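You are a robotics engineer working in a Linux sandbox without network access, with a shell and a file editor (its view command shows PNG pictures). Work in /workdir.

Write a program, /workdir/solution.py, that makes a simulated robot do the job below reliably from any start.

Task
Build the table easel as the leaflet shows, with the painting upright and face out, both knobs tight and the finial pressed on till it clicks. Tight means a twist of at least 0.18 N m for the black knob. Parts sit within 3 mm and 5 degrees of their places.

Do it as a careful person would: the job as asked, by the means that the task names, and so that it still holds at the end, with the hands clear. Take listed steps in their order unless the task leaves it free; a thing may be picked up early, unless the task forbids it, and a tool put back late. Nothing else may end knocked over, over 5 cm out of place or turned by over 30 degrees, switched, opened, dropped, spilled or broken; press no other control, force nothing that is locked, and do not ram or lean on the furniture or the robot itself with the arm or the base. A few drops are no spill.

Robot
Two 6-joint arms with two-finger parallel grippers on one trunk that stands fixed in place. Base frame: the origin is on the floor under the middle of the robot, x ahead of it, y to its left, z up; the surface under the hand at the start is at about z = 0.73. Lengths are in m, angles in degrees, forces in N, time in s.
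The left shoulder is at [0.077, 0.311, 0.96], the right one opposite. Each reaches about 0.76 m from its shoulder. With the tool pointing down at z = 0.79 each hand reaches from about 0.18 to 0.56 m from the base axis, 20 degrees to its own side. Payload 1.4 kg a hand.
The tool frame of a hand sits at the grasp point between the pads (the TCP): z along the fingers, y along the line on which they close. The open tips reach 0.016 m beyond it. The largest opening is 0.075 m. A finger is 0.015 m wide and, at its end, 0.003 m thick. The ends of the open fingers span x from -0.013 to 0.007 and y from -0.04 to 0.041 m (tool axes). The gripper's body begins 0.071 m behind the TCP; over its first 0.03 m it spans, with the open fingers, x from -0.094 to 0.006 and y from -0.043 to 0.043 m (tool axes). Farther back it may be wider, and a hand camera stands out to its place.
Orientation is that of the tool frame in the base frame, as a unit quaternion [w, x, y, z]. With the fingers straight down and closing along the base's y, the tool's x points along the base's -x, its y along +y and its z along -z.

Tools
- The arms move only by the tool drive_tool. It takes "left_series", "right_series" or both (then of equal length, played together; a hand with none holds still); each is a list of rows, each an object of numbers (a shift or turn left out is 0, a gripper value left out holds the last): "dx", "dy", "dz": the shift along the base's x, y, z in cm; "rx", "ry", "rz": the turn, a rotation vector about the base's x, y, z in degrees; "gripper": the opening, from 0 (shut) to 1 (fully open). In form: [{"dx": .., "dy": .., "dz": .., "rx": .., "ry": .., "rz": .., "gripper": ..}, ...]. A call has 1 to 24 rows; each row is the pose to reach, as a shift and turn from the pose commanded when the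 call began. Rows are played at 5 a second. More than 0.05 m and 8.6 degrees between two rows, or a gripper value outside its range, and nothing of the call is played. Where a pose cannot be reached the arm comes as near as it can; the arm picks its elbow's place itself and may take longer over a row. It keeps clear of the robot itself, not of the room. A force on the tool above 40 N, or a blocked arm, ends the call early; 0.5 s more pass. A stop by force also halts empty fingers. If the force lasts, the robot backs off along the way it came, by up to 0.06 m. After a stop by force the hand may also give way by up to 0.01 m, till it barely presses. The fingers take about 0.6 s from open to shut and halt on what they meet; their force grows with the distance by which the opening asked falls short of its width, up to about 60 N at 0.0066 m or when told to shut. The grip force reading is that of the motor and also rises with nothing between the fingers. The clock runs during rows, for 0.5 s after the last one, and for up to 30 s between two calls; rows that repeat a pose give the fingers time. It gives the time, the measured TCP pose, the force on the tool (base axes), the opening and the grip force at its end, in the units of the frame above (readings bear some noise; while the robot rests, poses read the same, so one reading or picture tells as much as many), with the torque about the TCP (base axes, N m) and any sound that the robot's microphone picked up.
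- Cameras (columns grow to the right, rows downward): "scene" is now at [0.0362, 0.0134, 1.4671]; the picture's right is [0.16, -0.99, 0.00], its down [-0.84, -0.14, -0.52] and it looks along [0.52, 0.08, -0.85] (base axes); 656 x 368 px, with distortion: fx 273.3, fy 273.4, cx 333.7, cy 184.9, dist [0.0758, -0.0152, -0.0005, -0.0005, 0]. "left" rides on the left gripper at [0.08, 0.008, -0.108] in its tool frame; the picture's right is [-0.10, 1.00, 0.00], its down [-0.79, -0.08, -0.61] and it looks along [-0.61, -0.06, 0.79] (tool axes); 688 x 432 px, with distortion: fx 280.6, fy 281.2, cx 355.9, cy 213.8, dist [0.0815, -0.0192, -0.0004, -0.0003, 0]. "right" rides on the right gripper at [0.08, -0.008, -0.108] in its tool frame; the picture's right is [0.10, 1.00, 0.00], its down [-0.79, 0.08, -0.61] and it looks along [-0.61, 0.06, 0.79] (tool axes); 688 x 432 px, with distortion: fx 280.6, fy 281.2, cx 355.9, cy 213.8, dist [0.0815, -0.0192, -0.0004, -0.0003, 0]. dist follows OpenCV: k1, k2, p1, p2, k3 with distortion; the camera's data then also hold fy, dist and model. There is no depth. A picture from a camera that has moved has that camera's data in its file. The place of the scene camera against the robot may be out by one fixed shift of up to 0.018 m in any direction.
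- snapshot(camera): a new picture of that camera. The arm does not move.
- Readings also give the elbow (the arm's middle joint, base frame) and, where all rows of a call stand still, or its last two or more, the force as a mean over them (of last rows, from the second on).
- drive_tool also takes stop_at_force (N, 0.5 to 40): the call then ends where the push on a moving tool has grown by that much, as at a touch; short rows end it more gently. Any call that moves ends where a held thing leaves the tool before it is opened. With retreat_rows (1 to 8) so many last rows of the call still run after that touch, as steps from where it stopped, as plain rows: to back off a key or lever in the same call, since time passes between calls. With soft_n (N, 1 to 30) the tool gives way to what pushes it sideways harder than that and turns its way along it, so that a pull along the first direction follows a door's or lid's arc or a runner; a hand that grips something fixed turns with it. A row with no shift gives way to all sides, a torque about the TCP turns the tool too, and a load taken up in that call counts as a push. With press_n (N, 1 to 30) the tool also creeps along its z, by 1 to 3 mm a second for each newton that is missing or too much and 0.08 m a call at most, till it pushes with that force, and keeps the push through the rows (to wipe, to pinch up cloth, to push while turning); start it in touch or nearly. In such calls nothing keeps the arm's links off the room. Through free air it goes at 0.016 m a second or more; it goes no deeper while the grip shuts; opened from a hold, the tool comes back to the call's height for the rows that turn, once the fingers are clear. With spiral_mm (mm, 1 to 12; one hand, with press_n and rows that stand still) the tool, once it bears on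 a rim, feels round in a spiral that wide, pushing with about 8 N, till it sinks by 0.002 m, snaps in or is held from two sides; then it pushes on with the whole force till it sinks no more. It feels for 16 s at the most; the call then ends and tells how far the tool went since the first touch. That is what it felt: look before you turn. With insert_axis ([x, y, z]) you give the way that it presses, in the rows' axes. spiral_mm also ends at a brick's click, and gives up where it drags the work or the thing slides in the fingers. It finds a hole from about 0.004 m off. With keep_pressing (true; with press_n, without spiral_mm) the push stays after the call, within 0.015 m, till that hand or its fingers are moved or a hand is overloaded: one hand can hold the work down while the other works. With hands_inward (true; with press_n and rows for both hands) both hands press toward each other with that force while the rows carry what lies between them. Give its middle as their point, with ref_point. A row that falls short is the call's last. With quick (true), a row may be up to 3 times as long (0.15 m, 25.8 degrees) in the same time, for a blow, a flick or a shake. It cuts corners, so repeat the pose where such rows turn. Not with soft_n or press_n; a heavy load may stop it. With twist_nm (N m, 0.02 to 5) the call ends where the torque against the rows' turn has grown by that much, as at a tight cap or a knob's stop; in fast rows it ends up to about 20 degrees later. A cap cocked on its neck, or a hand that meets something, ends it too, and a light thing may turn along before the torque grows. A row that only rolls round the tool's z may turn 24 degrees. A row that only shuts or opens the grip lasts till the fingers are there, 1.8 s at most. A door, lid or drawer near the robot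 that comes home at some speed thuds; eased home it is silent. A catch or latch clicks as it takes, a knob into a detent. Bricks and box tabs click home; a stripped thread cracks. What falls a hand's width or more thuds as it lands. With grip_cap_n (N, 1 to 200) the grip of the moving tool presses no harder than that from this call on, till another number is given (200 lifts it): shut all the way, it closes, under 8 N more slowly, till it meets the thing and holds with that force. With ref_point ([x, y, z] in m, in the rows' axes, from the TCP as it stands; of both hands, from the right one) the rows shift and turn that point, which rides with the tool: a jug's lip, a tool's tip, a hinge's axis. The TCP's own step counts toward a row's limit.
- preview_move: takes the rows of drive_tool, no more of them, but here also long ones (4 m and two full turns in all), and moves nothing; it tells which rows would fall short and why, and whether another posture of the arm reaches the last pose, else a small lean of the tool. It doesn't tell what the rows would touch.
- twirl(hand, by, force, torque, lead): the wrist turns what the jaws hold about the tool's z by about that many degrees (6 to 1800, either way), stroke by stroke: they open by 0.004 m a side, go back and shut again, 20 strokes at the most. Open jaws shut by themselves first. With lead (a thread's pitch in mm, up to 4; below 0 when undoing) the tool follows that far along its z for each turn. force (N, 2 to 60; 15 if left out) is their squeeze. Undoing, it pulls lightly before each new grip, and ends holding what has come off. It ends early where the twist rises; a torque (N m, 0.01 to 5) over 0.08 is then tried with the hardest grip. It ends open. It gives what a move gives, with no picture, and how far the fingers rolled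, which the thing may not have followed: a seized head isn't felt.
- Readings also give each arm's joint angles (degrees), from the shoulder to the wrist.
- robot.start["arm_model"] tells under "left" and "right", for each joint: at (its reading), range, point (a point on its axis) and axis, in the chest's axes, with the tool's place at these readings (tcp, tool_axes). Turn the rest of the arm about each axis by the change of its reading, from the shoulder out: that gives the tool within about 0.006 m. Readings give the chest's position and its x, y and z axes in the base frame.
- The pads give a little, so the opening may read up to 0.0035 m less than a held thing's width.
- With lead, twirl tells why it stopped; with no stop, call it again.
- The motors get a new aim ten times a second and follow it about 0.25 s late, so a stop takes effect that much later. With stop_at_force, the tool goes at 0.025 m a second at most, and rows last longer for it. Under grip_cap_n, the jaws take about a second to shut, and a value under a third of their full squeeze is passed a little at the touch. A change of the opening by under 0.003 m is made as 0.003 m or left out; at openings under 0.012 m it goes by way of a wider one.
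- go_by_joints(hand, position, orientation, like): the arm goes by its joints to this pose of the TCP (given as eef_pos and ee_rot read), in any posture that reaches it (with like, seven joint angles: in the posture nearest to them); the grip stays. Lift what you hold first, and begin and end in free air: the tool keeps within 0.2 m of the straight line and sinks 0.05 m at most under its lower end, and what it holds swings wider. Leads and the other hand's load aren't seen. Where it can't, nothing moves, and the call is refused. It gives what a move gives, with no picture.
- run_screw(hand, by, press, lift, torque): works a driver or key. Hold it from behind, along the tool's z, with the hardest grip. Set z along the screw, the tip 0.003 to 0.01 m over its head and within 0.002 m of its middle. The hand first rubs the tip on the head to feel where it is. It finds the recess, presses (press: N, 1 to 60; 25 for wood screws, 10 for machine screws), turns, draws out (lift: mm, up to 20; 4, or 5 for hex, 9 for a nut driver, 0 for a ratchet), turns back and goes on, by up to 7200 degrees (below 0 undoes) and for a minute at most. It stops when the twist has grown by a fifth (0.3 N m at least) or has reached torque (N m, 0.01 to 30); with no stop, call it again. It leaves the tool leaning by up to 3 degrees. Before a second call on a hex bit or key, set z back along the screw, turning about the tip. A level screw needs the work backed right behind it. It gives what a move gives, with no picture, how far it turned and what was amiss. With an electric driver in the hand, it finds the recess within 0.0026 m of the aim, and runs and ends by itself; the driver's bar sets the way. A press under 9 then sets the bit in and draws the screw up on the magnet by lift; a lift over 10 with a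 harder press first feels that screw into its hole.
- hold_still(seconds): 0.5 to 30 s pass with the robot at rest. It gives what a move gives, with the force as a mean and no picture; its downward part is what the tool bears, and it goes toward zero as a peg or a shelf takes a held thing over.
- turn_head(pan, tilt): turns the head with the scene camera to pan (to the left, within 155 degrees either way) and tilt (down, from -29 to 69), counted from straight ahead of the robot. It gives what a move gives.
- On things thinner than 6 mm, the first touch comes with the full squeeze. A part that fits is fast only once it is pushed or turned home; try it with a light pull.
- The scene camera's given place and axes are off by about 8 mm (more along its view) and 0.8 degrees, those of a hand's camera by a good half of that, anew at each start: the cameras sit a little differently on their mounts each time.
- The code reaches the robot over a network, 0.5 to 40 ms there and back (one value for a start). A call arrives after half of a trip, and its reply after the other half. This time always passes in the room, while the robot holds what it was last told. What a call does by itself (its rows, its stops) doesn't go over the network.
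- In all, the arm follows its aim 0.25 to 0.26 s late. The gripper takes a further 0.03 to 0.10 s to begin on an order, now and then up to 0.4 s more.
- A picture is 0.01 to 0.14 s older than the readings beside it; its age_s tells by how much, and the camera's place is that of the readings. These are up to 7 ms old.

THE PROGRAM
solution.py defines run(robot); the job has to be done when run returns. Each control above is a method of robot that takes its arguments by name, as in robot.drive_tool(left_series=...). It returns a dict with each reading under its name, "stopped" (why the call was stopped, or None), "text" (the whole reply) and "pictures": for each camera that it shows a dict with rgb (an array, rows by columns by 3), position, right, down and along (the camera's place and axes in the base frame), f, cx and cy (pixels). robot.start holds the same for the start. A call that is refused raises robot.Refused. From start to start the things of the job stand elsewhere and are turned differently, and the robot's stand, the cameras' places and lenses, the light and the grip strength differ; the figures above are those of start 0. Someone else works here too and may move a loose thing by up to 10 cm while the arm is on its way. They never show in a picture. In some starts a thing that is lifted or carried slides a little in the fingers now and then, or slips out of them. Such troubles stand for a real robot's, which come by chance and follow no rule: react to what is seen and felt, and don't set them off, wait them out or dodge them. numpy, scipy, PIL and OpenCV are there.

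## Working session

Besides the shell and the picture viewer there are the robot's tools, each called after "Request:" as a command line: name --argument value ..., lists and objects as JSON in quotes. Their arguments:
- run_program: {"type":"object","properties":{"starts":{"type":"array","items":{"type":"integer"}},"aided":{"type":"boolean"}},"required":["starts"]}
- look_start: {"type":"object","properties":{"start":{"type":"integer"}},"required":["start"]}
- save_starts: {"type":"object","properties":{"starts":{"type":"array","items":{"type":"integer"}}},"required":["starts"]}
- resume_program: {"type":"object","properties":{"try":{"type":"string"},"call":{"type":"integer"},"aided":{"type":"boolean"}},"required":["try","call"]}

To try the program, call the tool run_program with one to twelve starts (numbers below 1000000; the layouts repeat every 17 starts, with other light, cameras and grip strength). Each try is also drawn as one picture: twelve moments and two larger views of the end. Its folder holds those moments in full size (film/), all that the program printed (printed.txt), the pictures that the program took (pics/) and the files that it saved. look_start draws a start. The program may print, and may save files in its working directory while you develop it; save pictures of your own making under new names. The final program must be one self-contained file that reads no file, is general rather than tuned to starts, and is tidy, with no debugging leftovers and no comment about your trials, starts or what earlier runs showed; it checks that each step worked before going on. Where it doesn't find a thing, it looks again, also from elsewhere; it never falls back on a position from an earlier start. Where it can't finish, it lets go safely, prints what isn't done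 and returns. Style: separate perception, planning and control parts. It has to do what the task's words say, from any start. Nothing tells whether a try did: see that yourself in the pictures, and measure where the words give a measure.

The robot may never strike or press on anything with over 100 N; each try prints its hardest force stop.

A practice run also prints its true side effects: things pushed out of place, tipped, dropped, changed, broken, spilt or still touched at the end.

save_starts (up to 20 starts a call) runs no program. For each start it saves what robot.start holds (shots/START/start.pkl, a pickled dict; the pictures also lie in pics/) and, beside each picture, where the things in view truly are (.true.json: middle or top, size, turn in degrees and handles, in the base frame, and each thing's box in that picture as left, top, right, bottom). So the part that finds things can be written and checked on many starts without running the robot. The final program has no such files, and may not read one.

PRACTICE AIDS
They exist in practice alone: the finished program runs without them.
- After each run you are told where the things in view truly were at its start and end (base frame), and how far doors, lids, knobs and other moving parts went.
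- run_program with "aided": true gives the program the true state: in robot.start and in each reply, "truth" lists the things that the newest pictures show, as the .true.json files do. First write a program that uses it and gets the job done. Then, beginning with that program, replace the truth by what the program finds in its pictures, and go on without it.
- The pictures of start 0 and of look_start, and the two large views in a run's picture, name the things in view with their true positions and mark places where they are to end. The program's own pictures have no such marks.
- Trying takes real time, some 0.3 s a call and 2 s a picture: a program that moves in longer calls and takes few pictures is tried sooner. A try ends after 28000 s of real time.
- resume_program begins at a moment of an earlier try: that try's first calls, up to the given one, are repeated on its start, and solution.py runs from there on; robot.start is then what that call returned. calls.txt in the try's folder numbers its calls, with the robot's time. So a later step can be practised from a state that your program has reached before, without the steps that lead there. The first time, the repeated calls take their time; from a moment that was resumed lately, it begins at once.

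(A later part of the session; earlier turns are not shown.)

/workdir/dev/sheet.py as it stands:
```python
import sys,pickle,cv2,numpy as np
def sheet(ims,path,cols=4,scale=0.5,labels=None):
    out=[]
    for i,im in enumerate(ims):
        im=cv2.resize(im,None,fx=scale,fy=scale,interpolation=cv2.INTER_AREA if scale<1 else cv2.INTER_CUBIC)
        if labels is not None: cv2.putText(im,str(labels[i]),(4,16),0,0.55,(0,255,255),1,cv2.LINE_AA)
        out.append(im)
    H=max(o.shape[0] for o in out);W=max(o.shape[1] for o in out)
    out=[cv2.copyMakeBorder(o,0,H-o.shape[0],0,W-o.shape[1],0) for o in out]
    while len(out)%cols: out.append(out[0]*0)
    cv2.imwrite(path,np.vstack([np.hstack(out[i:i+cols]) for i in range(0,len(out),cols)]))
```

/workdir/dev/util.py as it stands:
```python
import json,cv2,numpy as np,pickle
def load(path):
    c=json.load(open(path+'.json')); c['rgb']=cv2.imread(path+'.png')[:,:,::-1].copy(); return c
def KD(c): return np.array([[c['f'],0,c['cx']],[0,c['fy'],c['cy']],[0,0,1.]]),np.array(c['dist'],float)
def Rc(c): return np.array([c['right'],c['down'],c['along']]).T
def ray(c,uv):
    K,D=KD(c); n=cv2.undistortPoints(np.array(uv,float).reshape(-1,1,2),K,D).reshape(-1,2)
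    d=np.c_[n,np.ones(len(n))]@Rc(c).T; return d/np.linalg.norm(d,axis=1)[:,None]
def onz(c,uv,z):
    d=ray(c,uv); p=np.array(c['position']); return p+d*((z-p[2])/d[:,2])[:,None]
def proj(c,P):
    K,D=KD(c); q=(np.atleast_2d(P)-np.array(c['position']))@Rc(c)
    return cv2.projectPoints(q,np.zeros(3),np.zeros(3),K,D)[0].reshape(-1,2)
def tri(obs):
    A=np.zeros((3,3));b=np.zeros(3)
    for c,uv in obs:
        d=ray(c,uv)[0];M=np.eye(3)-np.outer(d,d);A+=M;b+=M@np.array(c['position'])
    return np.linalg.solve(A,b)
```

```bash
cd /workdir/dev; cat src/f1_world.py src/f2_view.py src/h_space.py
```

```text
# ======================================================================
# Perception, part 3: the belief about arms, cameras and things (a Kalman filter)
# ======================================================================

def spread(shifts_mm, turns_deg):
    """A pose's covariance from standard deviations along and about its axes."""
    return np.diag(np.r_[np.broadcast_to(shifts_mm, 3) * MM, np.broadcast_to(turns_deg, 3) * DEG] ** 2)


def spread_at(T, reference, covariance):
    """A covariance that is given in the axes of `reference`, in those of T."""
    A = adjoint(inverse(T) @ reference)
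    return A @ covariance @ A.T


class Node:
    """Something with an uncertain pose, given in the axes of its parent (None: the room)."""

    def __init__(self, slot, parent, local):
        self.slot, self.parent, self.local = slot, parent, local

    @property
    def pose(self):
        return self.local if self.parent is None else self.parent.pose @ self.local

    def slope(self, size):
        """Its step, in its own axes, per change of the filter's state: 6 x size."""
        G = np.zeros((6, size)) if self.parent is None else adjoint(inverse(self.local)) @ self.parent.slope(size)
        G[:, self.slot] += np.eye(6)
        return G

    def correct(self, change):
        self.local = self.local @ nudge(change[self.slot])


class Thing(Node):
    def __init__(self, slot, kind):
        super().__init__(slot, None, None)
        self.kind, self.shape = kind, kind.shape
        self.place = None

    @property
    def known(self):
        return self.local is not None

    @property
    def middle(self):
        return apply(self.pose, self.shape.middle)


class Hand:
    """Where a hand truly is: each joint is off its reading by a sum of five uncertain terms."""

    # Rows: fixed offset, bend per N m, play on gravity's side, play on the side it came from, the rest.
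    USUAL = DEG * np.array([[0, 0, 0, 1.0, 0, 0], [0, 0.04, 0.04, 0.35, 0.35, 0.2], [0, 0, 0, 0.15, 0.1, 0.05],
                            [-0.12, -0.06, -0.02, -0.02, -0.07, -0.1], [0, 0, 0, 0, 0, 0]])
    DOUBT = DEG * np.array([[0.7, 0.8, 0.8, 2.0, 2.0, 2.2], [0, 0.04, 0.06, 0.2, 0.3, 0.3], [0, 0, 0, 0.1, 0.1, 0.1],
                            [0.05, 0.05, 0.05, 0.05, 0.05, 0.05], [0.07, 0.06, 0.07, 0.08, 0.09, 0.09]])

    def __init__(self, slot, name):
        self.slot, self.name = slot, name
        self.local = self.USUAL.copy()
        self.q, self.came_from, self.opening, self.load = None, np.zeros(6), FULL_OPENING, 0.0
        self.camera, self._cache = None, (None,)

    def terms(self, q, came_from=0.0):
        torques = gravity_torques(self.name, q, self.load)
        ones = np.ones_like(torques)
        return np.stack([ones, torques, np.tanh(torques / 0.04), came_from * ones, ones], -2)

    def true_joints(self, q, came_from=0.0):
        return q + np.sum(self.terms(q, came_from) * self.local, -2)

    def joints_to_reach(self, T, came_from=0.0):
        """The joint readings at which the tool truly is at T."""
        true = joints_for(self.name, T)
        near = true - self.local[0]
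        return near + true - self.true_joints(near, came_from)

    def _now(self):
        key = (self.q.tobytes(), self.came_from.tobytes(), self.local.tobytes(), self.load)
        if key != self._cache[0]:
            terms = self.terms(self.q, self.came_from)
            true = self.q + np.sum(terms * self.local, 0)
            self._cache = key, link_frames(self.name, true), (jacobian(self.name, true)[:, None] * terms).reshape(6, -1)
        return self._cache

    @property
    def frames(self):
        return self._now()[1]

    @property
    def pose(self):
        return self.frames[6]

    def slope(self, size):
        G = np.zeros((6, size))
        G[:, self.slot] = self._now()[2]
        return G

    def correct(self, change):
        self.local = self.local + change[self.slot].reshape(5, 6)


class World:
    """All nodes, with one covariance over their errors."""

    def __init__(self):
        self.cov, self.nodes = np.zeros((0, 0)), []
        self.hands = {name: self._add(Hand, np.diag(Hand.DOUBT.ravel() ** 2), name) for name in HANDS}
        for name, hand in self.hands.items():
            hand.camera = self._add(Node, spread((3, 3, 5.5), 0.35), hand, CAMERA_MOUNT[name])
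        self.head, self.lens = (self._add(Node, np.zeros((6, 6)), None, np.eye(4)) for _ in range(2))
        self.things = [self._add(Thing, np.zeros((6, 6)), kind)
                       for name, kind in KINDS.items() for _ in range(HOW_MANY[name])]

    def _add(self, node_type, covariance, *arguments):
        size = len(self.cov)
        self.cov = block_diag(self.cov, covariance)
        self.nodes.append(node_type(slice(size, len(self.cov)), *arguments))
        return self.nodes[-1]

    def all(self, name):
        return [thing for thing in self.things if thing.kind.name == name]

    def one(self, name):
        return self.all(name)[0]

    def held_by(self, hand):
        return next((thing for thing in self.things if thing.parent is hand), None)

    def values(self):
        return [node.local for node in self.nodes]

    def restore(self, values):
        for node, local in zip(self.nodes, values):
            node.local = local

    def correct(self, change):
        for node in self.nodes:
            if node.local is not None:
                node.correct(change)

    def put(self, node, T, covariance, parent=None, tied_to=None):
        """Sets a node's pose anew. With `tied_to`, it also shares that node's present error."""
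        node.parent, node.local = parent, T if parent is None else inverse(parent.pose) @ T
        G = np.zeros((6, len(self.cov)))
        if tied_to is not None:
            G = self.slope(tied_to, None, T) - (0 if parent is None else self.slope(parent, None, T))
        shared = G @ self.cov
        self.cov[node.slot, :], self.cov[:, node.slot] = shared, shared.T
        self.cov[node.slot, node.slot] = shared @ G.T + covariance

    def forget(self, thing):
        self.put(thing, None, np.zeros((6, 6)))

    def loosen(self, node, covariance):
        self.cov[node.slot, node.slot] += covariance

    def slope(self, node, seen_from, T=None):
        """The step of a node against another (or the room), in the axes of T, per change of the state."""
        back = inverse(node.pose if T is None else T)
        G = adjoint(back @ node.pose) @ node.slope(len(self.cov))
        return G if seen_from is None else G - adjoint(back @ seen_from.pose) @ seen_from.slope(len(self.cov))

    def doubt(self, node, seen_from, T=None):
        G = self.slope(node, seen_from, T)
        return G @ self.cov @ G.T

    def assume(self, node, T, covariance, axes):
        """Takes in that a node is at T along and about some of T's axes."""
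        G, miss = self.slope(node, None, T)[axes], -step_between(T, node.pose)[axes]
        gain = self.cov @ G.T @ np.linalg.inv(G @ self.cov @ G.T + covariance[np.ix_(axes, axes)])
        self.correct(gain @ miss)
        self.cov = self.cov - gain @ G @ self.cov

    def arm_moved(self, hand, q, came_from):
        """Takes in new joint readings; what was known of the last term fades with the way gone."""
        if hand.q is not None:
            way = np.abs(q - hand.q)
            kept = np.exp(-0.15 * np.minimum(way / DEG, 1) - np.linalg.norm(way) / (40 * DEG))
            rest = np.arange(hand.slot.stop - 6, hand.slot.stop)
            hand.local = np.r_[hand.local[:4], hand.local[4:] * kept]
            self.cov[rest, :] *= kept[:, None]
            self.cov[:, rest] *= kept
            self.cov[rest, rest] += (1 - kept ** 2) * Hand.DOUBT[4] ** 2
        hand.q, hand.came_from = q, came_from


# ======================================================================
# Perception, part 4: matching the belief to a picture
# ======================================================================

@dataclass(eq=False)
class Fit:
    """A match of some nodes to a picture, not yet taken into the covariance."""
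    values: list
    change: np.ndarray
    slope: np.ndarray
    information: np.ndarray
    surprise: float
    edge_share: dict
    colour_share: dict
    amount: dict

    def holds(self, node):
        return self.amount[node] >= 5 and self.merit(node) > 0.52 and self.colour_share[node] > 0.35

    def merit(self, node):
        return 0.65 * self.edge_share[node] + 0.35 * self.colour_share[node]

    @property
    def worth(self):
        return sum(math.sqrt(amount) * (self.merit(node) - 0.3) for node, amount in self.amount.items()) - 0.02 * self.surprise


class View:
    """A picture together with the camera that took it."""

    def __init__(self, world, picture, camera):
        self.world, self.picture, self.camera = world, picture, camera
        self.random = np.random.default_rng(0)
        self.aim()

    def aim(self):
        self.world.put(self.world.lens, self.camera.pose, spread(0.1, 0.02), self.camera)

    @property
    def pose(self):
        return self.world.lens.pose

    def scene(self):
        """The nodes, and their (shape, pose in the camera's axes) pairs."""
        back = inverse(self.pose)
        items = [(thing, thing.shape, thing.pose) for thing in self.world.things if thing.known]
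        for hand in self.world.hands.values():
            shapes = arm_shapes(hand.frames, hand.opening)
            items += [(hand, shape, T) for shape, T in (shapes[:-1] if hand.camera is self.camera else shapes)]
        return [node for node, _, _ in items], [(shape, back @ T) for _, shape, T in items]

    def render(self, nodes, spacing=4.0):
        """The visible edge and skin samples of the nodes, with `owner` counting in `nodes`."""
        owners, placed = self.scene()
        wanted = [i for i, node in enumerate(owners) if node in nodes and placed[i][0].trust.any()]
        wanted = [i for i in wanted if isinstance(owners[i], Thing) or placed[i][0] in FINGER_SHAPES.values()]
        edges = visible_edges(self.picture, placed, wanted, self.pose[2, :3], spacing)
        skin = visible_skin(self.picture, placed, wanted, edges)
        to_node = np.array([inverse(node.pose) @ self.pose for node in nodes])
        for samples in (edges, skin):
            samples.owner = np.array([nodes.index(owners[i]) for i in samples.owner], int)
            samples.local = transform_each(to_node[samples.owner], samples.point)
        return edges, skin

    def follow(self, samples, nodes):
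        """Moves the samples' pixels to the present belief; gives their change per step of their node (n x 2 x 6)."""
        back = inverse(self.pose)
        T = np.array([back @ node.pose for node in nodes])[samples.owner]
        samples.point = transform_each(T, samples.local)
        samples.pixel = self.picture.project(samples.point)
        by_shift = self.picture.pixel_slopes(samples.point) @ T[:, :3, :3]
        return np.concatenate([by_shift, np.cross(samples.local[:, None], by_shift)], 2)

    def slopes(self, nodes):
        return np.array([self.world.slope(node, self.world.lens) for node in nodes])

    @staticmethod
    def edge_weights(edges):
        """Many samples on one edge tell little more than a few."""
        _, which, count = np.unique(edges.line, return_inverse=True, return_counts=True)
        return edges.trust / np.sqrt(1 + count[which] / 5)

    def guesses(self, nodes, edges, skin, count=3):
        """Changes of the state, within its doubt, that bring the nodes onto their likeness in the picture."""
        weight = np.r_[self.edge_weights(edges), np.zeros(len(skin))]
        for k in range(len(nodes)):
            mine = np.flatnonzero(skin.owner == k)
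            weight[len(edges) + mine] = 0.6 * weight[:len(edges)][edges.owner == k].sum() / max(len(mine), 8)
        layer = np.r_[direction_of(edges.normal), DIRECTIONS + skin.colour]
        samples = Samples(**{key: np.concatenate([getattr(edges, key), getattr(skin, key)]) for key in ("local", "owner")})
        use = self.random.permutation(len(samples))[:320]
        samples, layer, weight = samples.pick(use), layer[use], (weight[use] / weight[use].sum()).astype(np.float32)
        variances, axes = np.linalg.eigh(self.world.cov)
        root = axes * np.sqrt(np.maximum(variances, 0))
        moves = self.follow(samples, nodes) @ (self.slopes(nodes) @ root)[samples.owner]
        _, sizes, modes = np.linalg.svd((moves * np.sqrt(weight)[:, None, None]).reshape(-1, len(root)), full_matrices=False)
        sizes = sizes[:max(1, min(7, np.sum(sizes > 0.6)))]
        if sizes[0] < 0.8:
            return [np.zeros(len(root))]
        modes = modes[:len(sizes)].T
        moves = (moves @ modes).reshape(-1, len(sizes)).T.astype(np.float32)
        slacks = [s for s in (8, 4, 2, 1) if s == 1 or np.prod(np.maximum(2.5 * sizes / s, 1)) > 25]
        best, width = np.zeros((1, len(sizes))), np.full(len(sizes), 1.3)
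        for slack in [slacks[0]] + slacks + [1, 0]:
            tries = np.r_[best, best[self.random.integers(len(best), size=1500)] + width * self.random.normal(size=(1500, len(sizes)))]
            pixels = samples.pixel.astype(np.float32) + (tries.astype(np.float32) @ moves).reshape(len(tries), -1, 2)
            score = self.picture.score(pixels, layer, weight, slack) - 0.003 * np.sum(tries ** 2, 1)
            best = tries[distinct(tries * sizes, score, max(slack, 1) * 0.8, 14 if slack > 1 else 6)]
            width = np.minimum(max(slack, 1) * 0.6 / sizes, 0.8)
        apart = distinct(best * sizes, -np.arange(len(best)), 2.5, count)
        return list(best[apart] @ (root @ modes).T)

    def settle(self, nodes, change, scales):
        """Starts from a change of the state and draws the nodes' edges onto those of the picture."""
        world, before = self.world, self.world.values()
        world.correct(change)
        edges, skin = self.render(nodes)
        weight = self.edge_weights(edges) ** 2
        member = (edges.owner == np.arange(len(nodes))[:, None]).astype(float)
        for scale in scales:
            rows = np.einsum("ni,nij->nj", edges.normal, self.follow(edges, nodes))
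            miss, quality = nearest_edges(self.picture, edges, scale)
            noise = 0.3 ** 2 + (0.3 * MM * self.picture.focal[0] / edges.point[:, 2]) ** 2
            w = member * weight * quality / noise / (1 + (miss / (0.7 * scale)) ** 2) ** 2 / max(1, scale / 1.5) ** 2
            information = block_diag(*((rows.T * w[:, None]) @ rows))
            slope = self.slopes(nodes).reshape(6 * len(nodes), -1)
            shared = world.cov @ slope.T
            pull = np.linalg.solve(np.eye(len(slope)) + information @ slope @ shared,
                                   ((w * miss) @ rows).ravel() + information @ slope @ change)
            world.correct(shared @ pull - change)
            change = shared @ pull
        self.follow(edges, nodes)
        self.follow(skin, nodes)
        miss, quality = nearest_edges(self.picture, edges, 1.0)
        weight = member * self.edge_weights(edges)
        close = quality * np.exp(-0.5 * miss ** 2 / (0.8 ** 2 + (0.4 * MM * self.picture.focal[0] / edges.point[:, 2]) ** 2))
        coloured = self.picture.colour_agreement(skin)
        fit = Fit(world.values(), change, slope, information, float(pull @ slope @ change),
                  dict(zip(nodes, weight @ close / (weight.sum(1) + 1e-9))),
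                  {node: (coloured[skin.owner == k].sum() + 0.6) / (np.sum(skin.owner == k) + 1) for k, node in enumerate(nodes)},
                  dict(zip(nodes, weight.sum(1))))
        world.restore(before)
        return fit

    def best_fit(self, nodes):
        edges, skin = self.render(nodes)
        if len(edges) < 5:
            return None
        scales = (3, 2, 1.5, 1) if len(nodes) > 1 else (2, 1.5, 1, 1)
        return max((self.settle(nodes, guess, scales) for guess in self.guesses(nodes, edges, skin)), key=lambda fit: fit.worth)

    def accept(self, fit):
        world = self.world
        shared = world.cov @ fit.slope.T
        gain = np.linalg.solve(np.eye(len(fit.slope)) + fit.information @ fit.slope @ shared, fit.information)
        world.restore(fit.values)
        world.cov = world.cov - shared @ gain @ shared.T
        world.cov = (world.cov + world.cov.T) / 2

    def own_blur(self, thing):
        """By how many pixels the thing's own doubt, apart from the camera's, may move it."""
        own = np.sqrt(np.diag(self.world.cov[thing.slot, thing.slot]))
        distance = np.linalg.norm(thing.middle - self.pose[:3, 3])
        return (own[:3].max() + own[3:].max() * thing.shape.radius / 2) * self.picture.focal[0] / distance

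    def block_own_hand(self):
        """Keeps the camera's own fingers from passing for anything else."""
        owners, placed = self.scene()
        own = [pair for node, pair in zip(owners, placed) if node is self.camera.parent]
        self.picture.block(own[:3])

    def match_fingers(self):
        fit = self.best_fit([self.camera.parent])
        if fit and fit.edge_share[self.camera.parent] > 0.5:
            self.accept(fit)

    def match(self, things):
        """Updates the belief from these things. Tells, for each one that is in view, whether it is as believed."""
        self.block_own_hand()
        things = [thing for thing in things if thing.known]
        if not things:
            return {}
        edges, _ = self.render(things)
        amount = dict(zip(things, np.bincount(edges.owner, self.edge_weights(edges), len(things))))
        things = sorted((thing for thing in things if amount[thing] >= 5), key=amount.get, reverse=True)
        found = dict.fromkeys(things, False)
        fit = self.best_fit(things) if len(things) > 1 else None
        sure = [thing for thing in things if fit and fit.holds(thing)]
        sure = [thing for thing in sure if self.own_blur(thing) < 2.5] or sure[:1]
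        if sure:
            self.accept(fit if sure == things else self.settle(sure, fit.change, (1.5, 1)))
            found.update(dict.fromkeys(sure, True))
        for thing in things:
            if not found[thing]:
                fit = self.best_fit([thing])
                found[thing] = bool(fit and fit.holds(thing))
                if found[thing]:
                    self.accept(fit)
                elif not fit or fit.amount[thing] < 5:
                    del found[thing]
        return found


def distinct(points, score, gap, count):
    """The indices of the best points that lie at least `gap` apart."""
    order, chosen = np.argsort(-score)[:40 * count], []
    while len(order) and len(chosen) < count:
        chosen.append(order[0])
        order = order[np.linalg.norm(points[order] - points[order[0]], axis=1) > gap]
    return chosen


# ======================================================================
# Planning, part 1: obstacles and grasps
# ======================================================================

class Space:
    """The obstacles of one moment, from (shape, pose) pairs; the table is always one."""

    def __init__(self, placed, table=True):
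        self.table, self.solids = table, []
        for shape, T in placed:
            for solid in shape.solids:
                corners, normals = apply(T, solid.corners), solid.planes[:, :3] @ T[:3, :3].T
                self.solids.append((corners.min(0), corners.max(0), normals.T.astype(np.float32),
                                    (solid.planes[:, 3] - normals @ T[:3, 3]).astype(np.float32)))

    def clearance(self, balls, enough=0.03):
        """For each set of balls (... x m x 4), about how far it is from any obstacle, up to `enough`."""
        flat = balls.reshape(-1, 4).astype(np.float32)
        x, y, z, r = np.ascontiguousarray(flat.T)
        gap = np.minimum(z - r - TABLE_Z, enough) if self.table else np.full(len(r), enough)
        reach = r + enough
        lows, highs = (x - reach, y - reach, z - reach), (x + reach, y + reach, z + reach)
        least, most = np.array([a.min(initial=9) for a in lows]), np.array([a.max(initial=-9) for a in highs])
        for low, high, normals, offsets in self.solids:
            if np.any(least > high) or np.any(most < low):
                continue
            near = np.flatnonzero((lows[2] < high[2]) & (lows[1] < high[1]) & (highs[1] > low[1]))
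            near = near[(lows[0][near] < high[0]) & (highs[0][near] > low[0]) & (highs[2][near] > low[2])]
            gap[near] = np.minimum(gap[near], (flat[near, :3] @ normals + offsets).max(1, initial=-9) - r[near])
        return gap.reshape(balls.shape[:-1]).min(-1)


@dataclass(eq=False)
class Grasps:
    """Parallel arrays: the tool's pose in the part's axes, the width gripped, and a cost."""
    tool: np.ndarray
    width: np.ndarray
    cost: np.ndarray

    def __len__(self):
        return len(self.cost)

    def pick(self, which):
        return Grasps(self.tool[which], self.width[which], self.cost[which])


# Where on the pad a grip's middle may lie (x and z in mm), and at what cost.
PAD_SPOTS = ((-5, 2, 0.0), (-3, 7, 0.25), (-1, 10.5, 0.7), (0, 13, 1.1), (3, 12.8, 1.3))


@functools.cache
def grasps_of(kind):
    """All the ways in which a hand can hold that kind of part."""
    tools, widths, costs = [], [], []
    own = Space([(kind.shape, np.eye(4))], table=False)
    for middle, axis, width, cost in kind.grips:
        start = frame(axis, X if abs(axis[2]) > 0.9 else Z, np.multiply(middle, MM))
        for flip, (x, z, pad_cost) in itertools.product((1,) if kind.is_round and axis[2] == 0 else (1, -1), PAD_SPOTS):
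            around = np.array([start @ turn_z(a) @ turn_x(flip * 90 * DEG) @ turn_y(90 * DEG) @ at_mm(-x, 0, -z)
                               for a in np.arange(0, 360, 7.5) * DEG])
            balls = place_balls(around, hand_balls((width + 8) * MM))
            fits = (own.clearance(balls) > 2 * MM) & (own.clearance(balls[:, -len(BODY_BALLS):]) > 6 * MM)
            tools += list(around[fits])
            widths += [width * MM] * fits.sum()
            costs += [cost + pad_cost] * fits.sum()
    return Grasps(np.array(tools), np.array(widths), np.array(costs))
```

```bash
cd /workdir/dev; cat build.py tools.py t1.py arm0.py; ls ../runs ../shots/0 ../shots/0/pics; cat ../shots/0/pics/*scene*.true.json | head -c 2500
```

```text
import glob,sys,py_compile,os
os.chdir('/workdir/dev')
src=''.join(open(f).read().rstrip('\n')+'\n\n\n' for f in sorted(glob.glob('src/*.py'))).rstrip('\n')+'\n'
open('lib.py','w').write(src);py_compile.compile('lib.py',doraise=True)
if len(sys.argv)>1:
    extra=''.join('\n\n'+open(f).read() for f in sys.argv[1:] if f!='final')
    open('../solution.py','w').write(src+extra);py_compile.compile('../solution.py',doraise=True)
print(src.count('\n'),'lines')
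from lib import *
import pickle,json,time
from sheet import sheet
np.set_printoptions(precision=2,suppress=True,linewidth=170)
U6=np.r_[[1e3]*3,[1/DEG]*3]
NAMES={'easel base':'base','easel upright':'upright','easel mast':'mast','stop peg':'peg','easel ledge':'ledge','landscape painting':'painting','canvas holder':'holder','top rail':'rail','brass collar':'collar','black knob':'knob','walnut finial':'finial','fittings board':'board'}
def read_q(r,h): return joints_for(h,from_quaternion(r[h+'_ee_rot'],r[h+'_eef_pos']))
def truth_pose(t):
    n=NAMES[t['name']];k=KINDS[n];R=turn_z(t['yaw']*DEG)
    if n in('upright','mast','peg'):R=R@turn_x(-90*DEG)
    if n=='holder':R=R@turn_y(math.pi)@turn_z(0)
    if n=='finial':R=R@turn_x(-82*DEG)
    return shift(*t['centre'])@R@shift(*-k.shape.middle)
def draw(view,nodes=None,z=1.0,centre=None,size=None,gam=0.8,marks=None):
    P=view.picture;w=view.world;nodes=nodes or [t for t in w.things if t.known]
    size=size or (int(P.width*z),int(P.height*z));c=np.array([P.width/2,P.height/2]) if centre is None else P.project(apply(inverse(view.pose),centre))
    s=-z if view.camera is not w.head else z
    M=np.array([[s,0,size[0]/2-s*c[0]],[0,s,size[1]/2-s*c[1]]]);im=cv2.warpAffine((255*(P.rgb[:,:,::-1]/255.)**gam).astype(np.uint8),M,size,flags=cv2.INTER_CUBIC)
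    if nodes:
        E,S=view.render(nodes,4/max(1,z/1.5))
        for p,o in zip(E.pixel@M[:,:2].T+M[:,2],E.owner):
            ok=None if marks is None else marks.get(nodes[o])
            cv2.circle(im,tuple((p*16).astype(int)),12,(255,255,0) if ok is None else (0,255,0) if ok else (0,0,255),-1,cv2.LINE_AA,4)
    return im
from tools import *
F=pickle.load(open('fit.pkl','rb'));A=pickle.load(open('../runs/008_start0/log.pkl','rb'));L=[l for l in A if l['pic'] and l['tag']=='snap']
w=World();rng=np.random.default_rng(1);TT={}
for n,T in zip(F['names'],F['T']):
    t=next(t for t in w.all(n) if not t.known)
    if n=='rail':T=T@at_mm(z=7)
    if n=='collar':T=T@at_mm(z=4.5)
    TT[t]=T;c=spread_at(T,pose(None,T[:3,3]),spread((3,3,.7),(.3,.3,1.5)));w.put(t,T@nudge(rng.multivariate_normal(np.zeros(6),c)),c)
ims=[];first={'left':2,'right':2}
for i,l in enumerate(L):
    for h in HANDS: w.arm_moved(w.hands[h],read_q(l['r'],h),np.sign(l['qc']-l['q']) if h==l['h'] else w.hands[h].came_from);w.hands[h].opening=l['r'][h+'_grip_width']
    t0=time.time();H=w.hands[l['h']];v=View(w,Picture(l['pic']),H.camera)
    if first[l['h']]>0: v.match_fingers();first[l['h']]-=1
    p0=v.pose;f=v.match(w.things)
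    if i%4==0 or not all(f.values()): print(i,l['h'],'%.2fs'%(time.time()-t0),sum(f.values()),[t.kind.name for t in f if not f[t]],step_between(p0,v.pose)*U6,step_between(F['cams'][i],v.pose)*U6)
    if i in(0,12,33,49):ims.append(draw(v,marks=f))
for h in HANDS:print(w.hands[h].local/DEG)
print([(t.kind.name,((t.middle-apply(TT[t],t.shape.middle))*1e3).round(1).tolist()) for t in w.things])
sheet(ims,'/tmp/a0.png',2,1)
import time,pickle
LOG=[]
class A:
    def __init__(s,robot,h):
        s.r=robot;s.h=h;s.p=np.array(robot.start[h+'_eef_pos']);s.R=mat(robot.start[h+'_ee_rot']);s.qc=ik(h,s.p,s.R);s.q=s.qc.copy();s.verbose=False
    def log(s,r,tag,qs=None):
        s.q=ik(s.h,r[s.h+'_eef_pos'],mat(r[s.h+'_ee_rot']));s.last=r
        LOG.append(dict(tag=tag,h=s.h,qc=s.qc,q=s.q,qs=qs,r={k:v for k,v in r.items() if k not in('pictures',)},pic=r['pictures'].get(s.h)))
        if s.verbose or r['stopped']: print(tag,r['clock'],r['stopped'],'dq',np.round(np.degrees(s.q-s.qc),2),'F',r[s.h+'_wrist_force'])
        return r
    def rows(s,qs,tag='',grip=None,**k):
        out=[];prev=s.qc
        for q in qs:
            a,b=fk(s.h,prev),fk(s.h,q);n=int(max(np.linalg.norm(a[0]-b[0])/0.047,Rot.from_matrix(a[1]@b[1].T).magnitude()/np.radians(8.4)))+1
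            out+=[prev+(q-prev)*(j+1)/n for j in range(n)];prev=q
        qs=out
        for i in range(0,len(qs),24):
            rows=[]
            for q in qs[i:i+24]:
                p,R=fk(s.h,q)
                d=(p-s.p)*100;w=Rot.from_matrix(R@s.R.T).as_rotvec(degrees=True)
                rows.append(dict(zip(['dx','dy','dz','rx','ry','rz'],map(float,[*d,*w]))))
                if grip is not None: rows[-1]['gripper']=grip
            r=s.r.drive_tool(**{s.h+'_series':rows},**k);s.p,s.R,s.qc=p,R,q
            s.log(r,tag,qs[i:i+24])
        return r
    def goto(s,q,tag='goto',extra=1,**k):
        q0=s.qc;n=1
        while True:
            qs=[q0+(q-q0)*t for t in np.linspace(0,1,n+1)];P=[fk(s.h,x) for x in qs]
            if all(np.linalg.norm(a[0]-b[0])<0.045 and Rot.from_matrix(a[1]@b[1].T).magnitude()<np.radians(8.2) for a,b in zip(P,P[1:])):break
            n+=1
        return s.rows(qs[1:]+[q]*extra,tag,**k)
    def hold(s,t): return s.log(s.r.hold_still(seconds=t),'hold')
    def snap(s,tag='snap'): return s.log({**s.last,**s.r.snapshot(camera=s.h)},tag)
../runs:
002_start0
003_start0
004_start0
005_start0
005_start1
006_start0
007_start0
008_start0
009_start0
009_start1
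010_start1
011_start0

../shots/0:
pics
start.pkl

../shots/0/pics:
000_left.json
000_left.png
000_left.true.json
000_right.json
000_right.png
000_right.true.json
000_scene.json
000_scene.png
000_scene.true.json
{"time_s": 0.0, "things": [{"name": "easel base", "centre": [0.535, 0.11, 0.756], "size": [0.2, 0.17, 0.051], "yaw": -178.0, "tilt": 0, "foot_top_z": [0.73, 0.781], "box": [298, 141, 359, 203]}, {"name": "easel upright", "centre": [0.531, 0.245, 0.752], "size": [0.022, 0.016, 0.25], "yaw": -91.0, "tilt": 90, "foot_top_z": [0.744, 0.76], "box": [274, 135, 299, 199]}, {"name": "stop peg", "centre": [0.433, -0.109, 0.749], "size": [0.01, 0.01, 0.048], "yaw": -90.0, "tilt": 90, "foot_top_z": [0.743, 0.755], "box": [395, 200, 399, 216]}, {"name": "brass collar", "centre": [0.539, -0.242, 0.74], "size": [0.02, 0.02, 0.009], "yaw": -20.0, "tilt": 0, "foot_top_z": [0.736, 0.745], "box": [438, 183, 446, 190]}, {"name": "easel upright", "centre": [0.532, 0.299, 0.752], "size": [0.022, 0.016, 0.25], "yaw": -91.0, "tilt": 90, "foot_top_z": [0.744, 0.76], "box": [256, 133, 284, 196]}, {"name": "stop peg", "centre": [0.433, -0.159, 0.749], "size": [0.01, 0.01, 0.048], "yaw": -90.0, "tilt": 90, "foot_top_z": [0.743, 0.755], "box": [412, 203, 416, 218]}, {"name": "brass collar", "centre": [0.565, -0.194, 0.74], "size": [0.02, 0.02, 0.009], "yaw": -63.0, "tilt": 0, "foot_top_z": [0.736, 0.745], "box": [422, 173, 429, 180]}, {"name": "easel mast", "centre": [0.534, 0.355, 0.752], "size": [0.026, 0.016, 0.252], "yaw": -91.0, "tilt": 90, "foot_top_z": [0.744, 0.76], "box": [237, 130, 271, 193]}, {"name": "easel ledge", "centre": [0.539, 0.519, 0.754], "size": [0.188, 0.05, 0.021], "yaw": 26.0, "tilt": 0, "foot_top_z": [0.744, 0.765], "box": [199, 126, 219, 176]}, {"name": "top rail",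 "centre": [0.529, 0.418, 0.751], "size": [0.172, 0.032, 0.014], "yaw": -1.0, "tilt": 0, "foot_top_z": [0.744, 0.758], "box": [221, 136, 251, 181]}, {"name": "landscape painting", "centre": [0.533, -0.309, 0.791], "size": [0.17, 0.016, 0.11], "yaw": 180.0, "tilt": 0, "foot_top_z": [0.736, 0.846], "box": [459, 147, 487, 216]}, {"name": "canvas holder", "centre": [0.63, -0.139, 0.746], "size": [0.048, 0.05, 0.02], "yaw": 90.0, "tilt": 180, "foot_top_z": [0.736, 0.756], "box": [401, 150, 417, 166]}, {"name": "black knob", "centre": [0.592, -0.267, 0.744], "size": [0.028, 0.028, 0.016], "yaw": -49.0, "tilt": 0, "foot_top_z": [0.736, 0.752], "box": [444, 168, 455, 177]}, {"name": "black knob", "centre": [0.436, -0.248, 0.744], "size": [0.028, 0.028, 0.016], "yaw": -159.0, "tilt": 0, "foot_top_z": [0.736, 0.752], "box": [439, 210, 451, 221]}, {"name": "walnut finial", "centre": [0.399, -0.396, 0.741], "
```

View /workdir/start0/pics/000_scene.png

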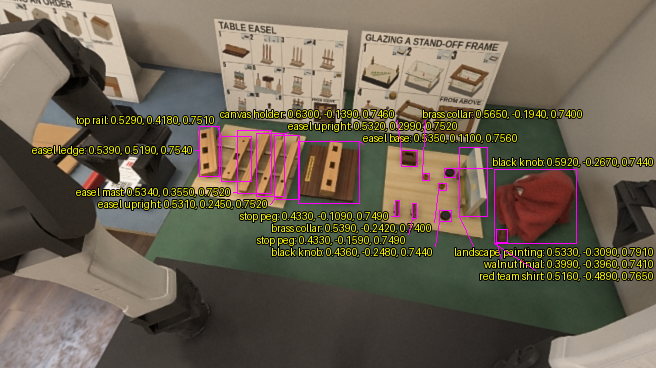

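```bash
cd /workdir/dev; cat leaf.py; ls ../runs/004_start0 ../runs/004_start0/pics | head -40; cat reach.py; cat sheet.py; ls /tmp/*.png | head -50
```

```text
from util import *
import glob
BL=np.array([0.690,0.515,0.73]);BR=np.array([0.738,0.088,0.73]);TL=np.array([0.822,0.52,1.01])
u=BR-BL;v=TL-BL;v-=u*(v@u)/(u@u)
fs=sorted(glob.glob('../runs/004_start0/pics/*_left.png'))[1:]
k=0;ims=[]
for fv in [0.76,0.47,0.18]:
  for fu in [0.14,0.38,0.62,0.86]:
    c=load(fs[k][:-4]);k+=1
    cen=BL+u*fu+v*fv
    a,b=np.meshgrid(np.linspace(-.085,.085,660),np.linspace(.085,-.085,660))
    P=cen+a[...,None]*u/np.linalg.norm(u)+b[...,None]*v/np.linalg.norm(v)
    m=proj(c,P.reshape(-1,3)).reshape(660,660,2).astype(np.float32)
    im=cv2.remap(c['rgb'][:,:,::-1].copy(),m[...,0],m[...,1],cv2.INTER_CUBIC)
    ims.append(cv2.convertScaleAbs(im,alpha=1.4))
for j in range(3): cv2.imwrite(f'/tmp/l{j}.png',np.vstack([np.hstack(ims[j*4:j*4+2]),np.hstack(ims[j*4+2:j*4+4])]))
../runs/004_start0:
calls.txt
film
film.png
pics
printed.txt
solution.py

../runs/004_start0/pics:
000_left.json
000_left.png
000_right.json
000_right.png
000_scene.json
000_scene.png
003_left.json
003_left.png
008_left.json
008_left.png
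012_left.json
012_left.png
017_left.json
017_left.png
021_left.json
021_left.png
026_left.json
026_left.png
030_left.json
030_left.png
035_left.json
035_left.png
040_left.json
040_left.png
044_left.json
044_left.png
049_left.json
049_left.png
053_left.json
053_left.png
from lib import *
import pickle
np.set_printoptions(precision=2,suppress=True,linewidth=170)
K=KINDS;B=shift(z=TABLE_Z);E=B@EASEL
PL=[('mast',at_mm(0,0,-20),Z,30),('upright',at_mm(-66,0,-20),Z,30),('upright',at_mm(66,0,-20),Z,30),
 ('peg',at_mm(-66,0,34)@turn_x(-90*DEG),-Y,40),('peg',at_mm(66,0,34)@turn_x(-90*DEG),-Y,40),('ledge',at_mm(0,0,39),Z,200),
 ('painting',at_mm(0,-26,53)@turn_x(10*DEG)@at_mm(0,8,0),Z,30),('holder',at_mm(0,0,163),Z,83),('rail',at_mm(0,0,206),Z,41),
 ('collar',at_mm(-66,0,217.5),Z,24),('collar',at_mm(66,0,217.5),Z,24),('knob',at_mm(-66,0,222),Z,14),('knob',at_mm(66,0,222),Z,14),('finial',at_mm(0,0,221),Z,18)]
placed=[(K['base'].shape,B)];C=[]
for n,P,ax,tr in PL:
    g=grasps_of(K[n]);z=g.tool[:,:3,2];x=g.tool[:,:3,0];y=g.tool[:,:3,1]
    if n in('mast','upright'): g=g.pick((abs(y[:,0])>.9)&(z[:,2]>.1)&(z[:,2]<.45)&(x[:,2]<0)&(g.cost<0.9))
    if n=='peg': g=g.pick((z[:,2]>.6)&(z[:,2]<.83)&(x[:,2]<0)&(g.tool[:,2,3]<-.018))
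    if n=='painting': g=g.pick((z[:,2]<0)&(z[:,0]<-.2)&(z[:,0]>-.72)&(x[:,0]>0)&(g.cost<1.5))
    if n=='rail': g=g.pick((abs(y[:,1])>.9)&(abs(z[:,2])>.7)&(abs(z[:,2])<.97)&(x[:,2]*z[:,2]>0)&(g.cost<1))
    if n=='collar': g=g.pick((z[:,2]<-.75)&(z[:,2]>-.93)&(x[:,2]<0))
    if n in('knob','finial'): g=g.pick((z[:,2]<-.999)&(g.cost<.5))
    S=K[n].alike() if n!='peg' else K[n].alike()[:24]
    T=(E@P@S[:,None]@g.tool[None]).reshape(-1,4,4);w=np.tile(g.width,len(S));sp=Space(placed);d=E[:3,:3]@ax*tr*MM
    ok=np.ones(len(T),bool);back=0.016 if n=='peg' else 0
    for f in np.linspace(back/(tr*MM),1,5):
        for ww in np.unique(w):
            m=np.flatnonzero(ok&(w==ww));ok[m]=sp.clearance(place_balls(shift(*(d*f))@T[m],hand_balls(ww,ww+.008)))>(0.0005 if n=="collar" else 0.002)
    if n=='peg':
        o2=ok&(sp.clearance(place_balls(T,hand_balls(.018)))>0.001);print('peg single stage',o2.sum(),np.unique(np.degrees(np.arcsin((inverse(E)@T[o2])[:,1,2])).round()))
    print(n,len(T),ok.sum());T=T[ok]
    if len(T)>400:T=T[np.random.default_rng(0).choice(len(T),400,replace=False)]
    C.append((n,T,d));placed.append((K[n].shape,E@(P if n!='painting' else at_mm(0,-16,53))))
R={}
for x in np.arange(.27,.43,.03):
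  for y in np.arange(-.21,.211,.03):
    for yaw in range(0,360,15):
        M=shift(x,y)@turn_z(yaw*DEG);r=[]
        for n,T,d in C:
            row=[]
            for h in HANDS:
                m=np.minimum(joint_room(joints_for(h,M@T)),joint_room(joints_for(h,M@shift(*d)@T)))/DEG
                if n=='knob': m=np.sort(m.reshape(24,-1)[:,0]);row.append(m[-7])
                else: row.append(m.max())
            r.append(row)
        R[(round(x,2),round(y,2),yaw)]=np.array(r)
pickle.dump(R,open('/tmp/reach.pkl','wb'))
import sys,pickle,cv2,numpy as np
def sheet(ims,path,cols=4,scale=0.5,labels=None):
    out=[]
    for i,im in enumerate(ims):
        im=cv2.resize(im,None,fx=scale,fy=scale,interpolation=cv2.INTER_AREA if scale<1 else cv2.INTER_CUBIC)
        if labels is not None: cv2.putText(im,str(labels[i]),(4,16),0,0.55,(0,255,255),1,cv2.LINE_AA)
        out.append(im)
    H=max(o.shape[0] for o in out);W=max(o.shape[1] for o in out)
    out=[cv2.copyMakeBorder(o,0,H-o.shape[0],0,W-o.shape[1],0) for o in out]
    while len(out)%cols: out.append(out[0]*0)
    cv2.imwrite(path,np.vstack([np.hstack(out[i:i+cols]) for i in range(0,len(out),cols)]))
/tmp/a.png
/tmp/a0.png
/tmp/a1.png
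/tmp/a2.png
/tmp/l0.png
/tmp/l1.png
/tmp/l2.png
/tmp/m0.png
/tmp/m1.png
/tmp/m2.png
```

View /tmp/l1.png

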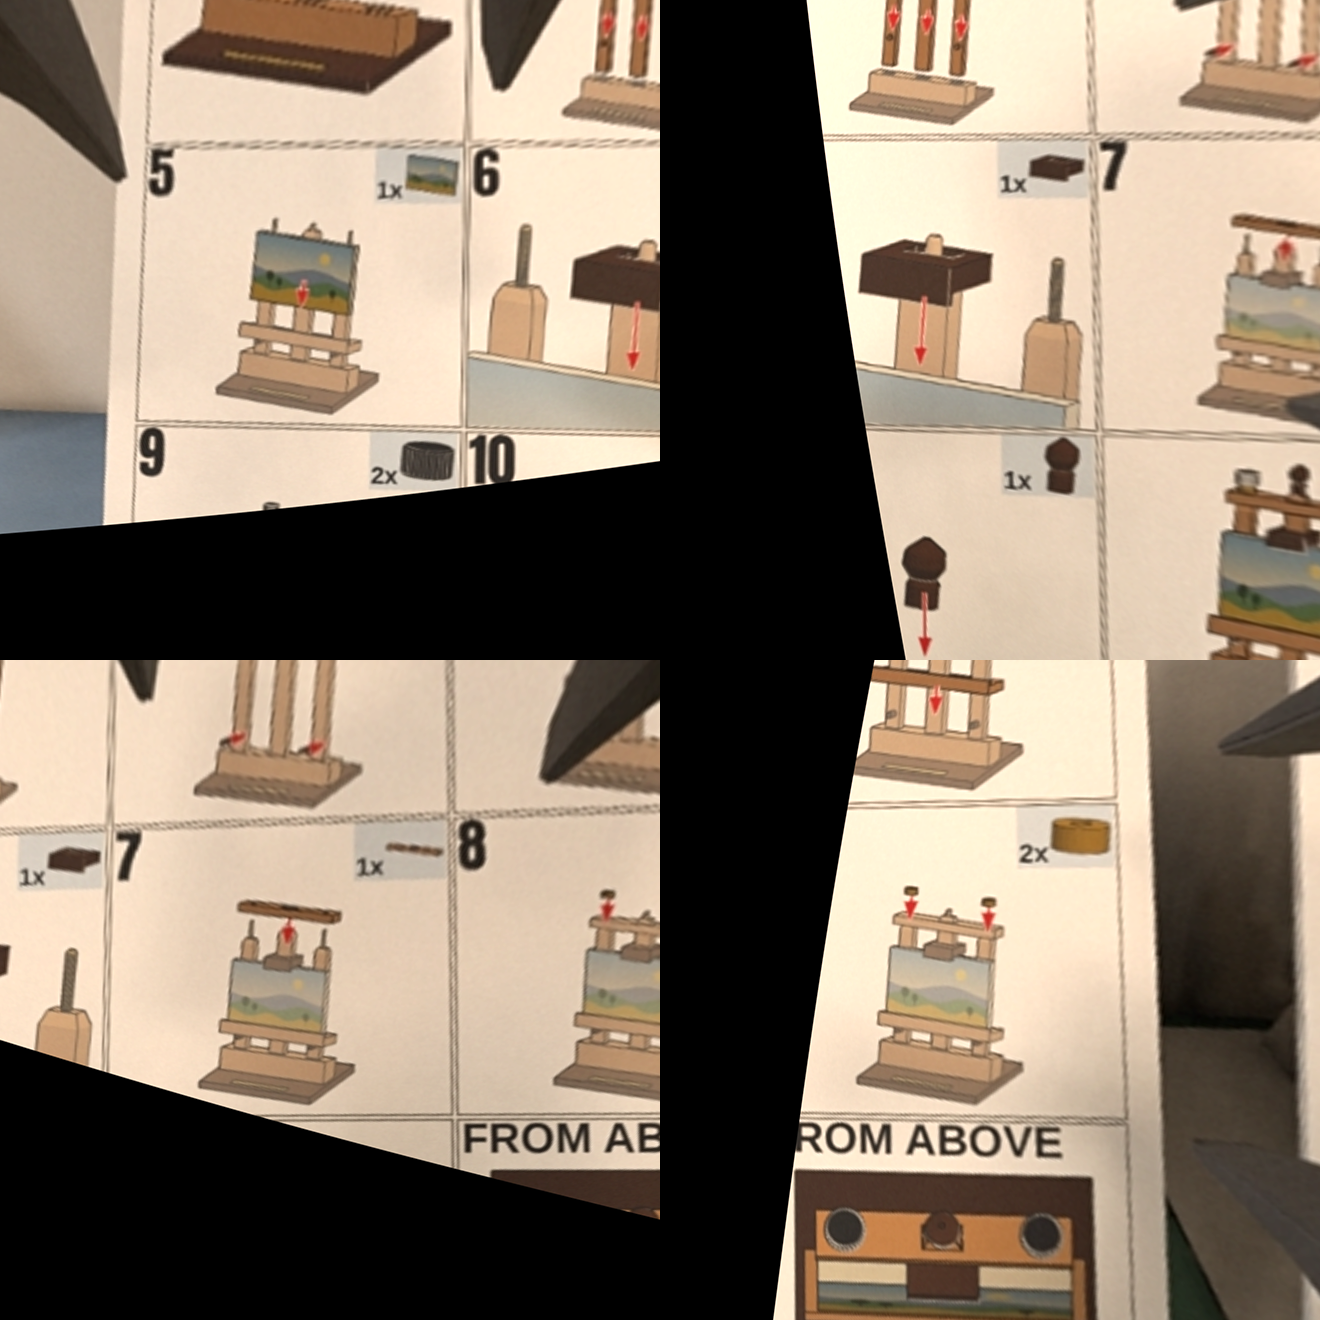

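View /tmp/l2.png

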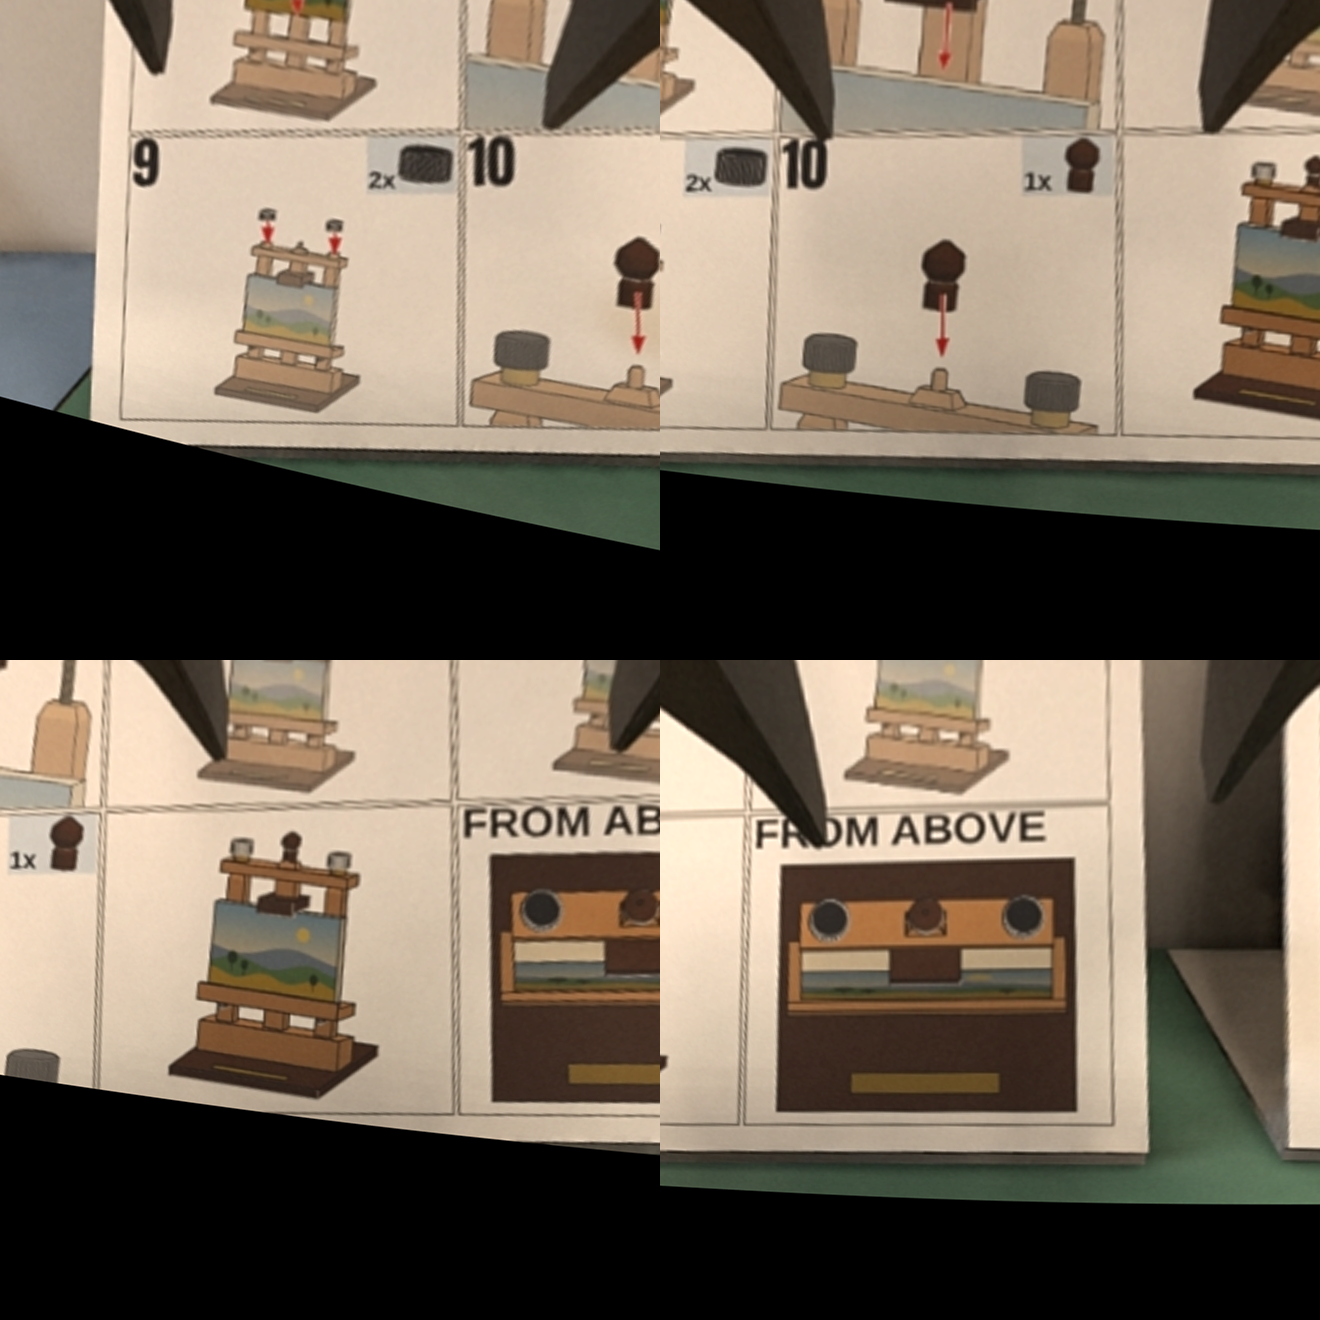

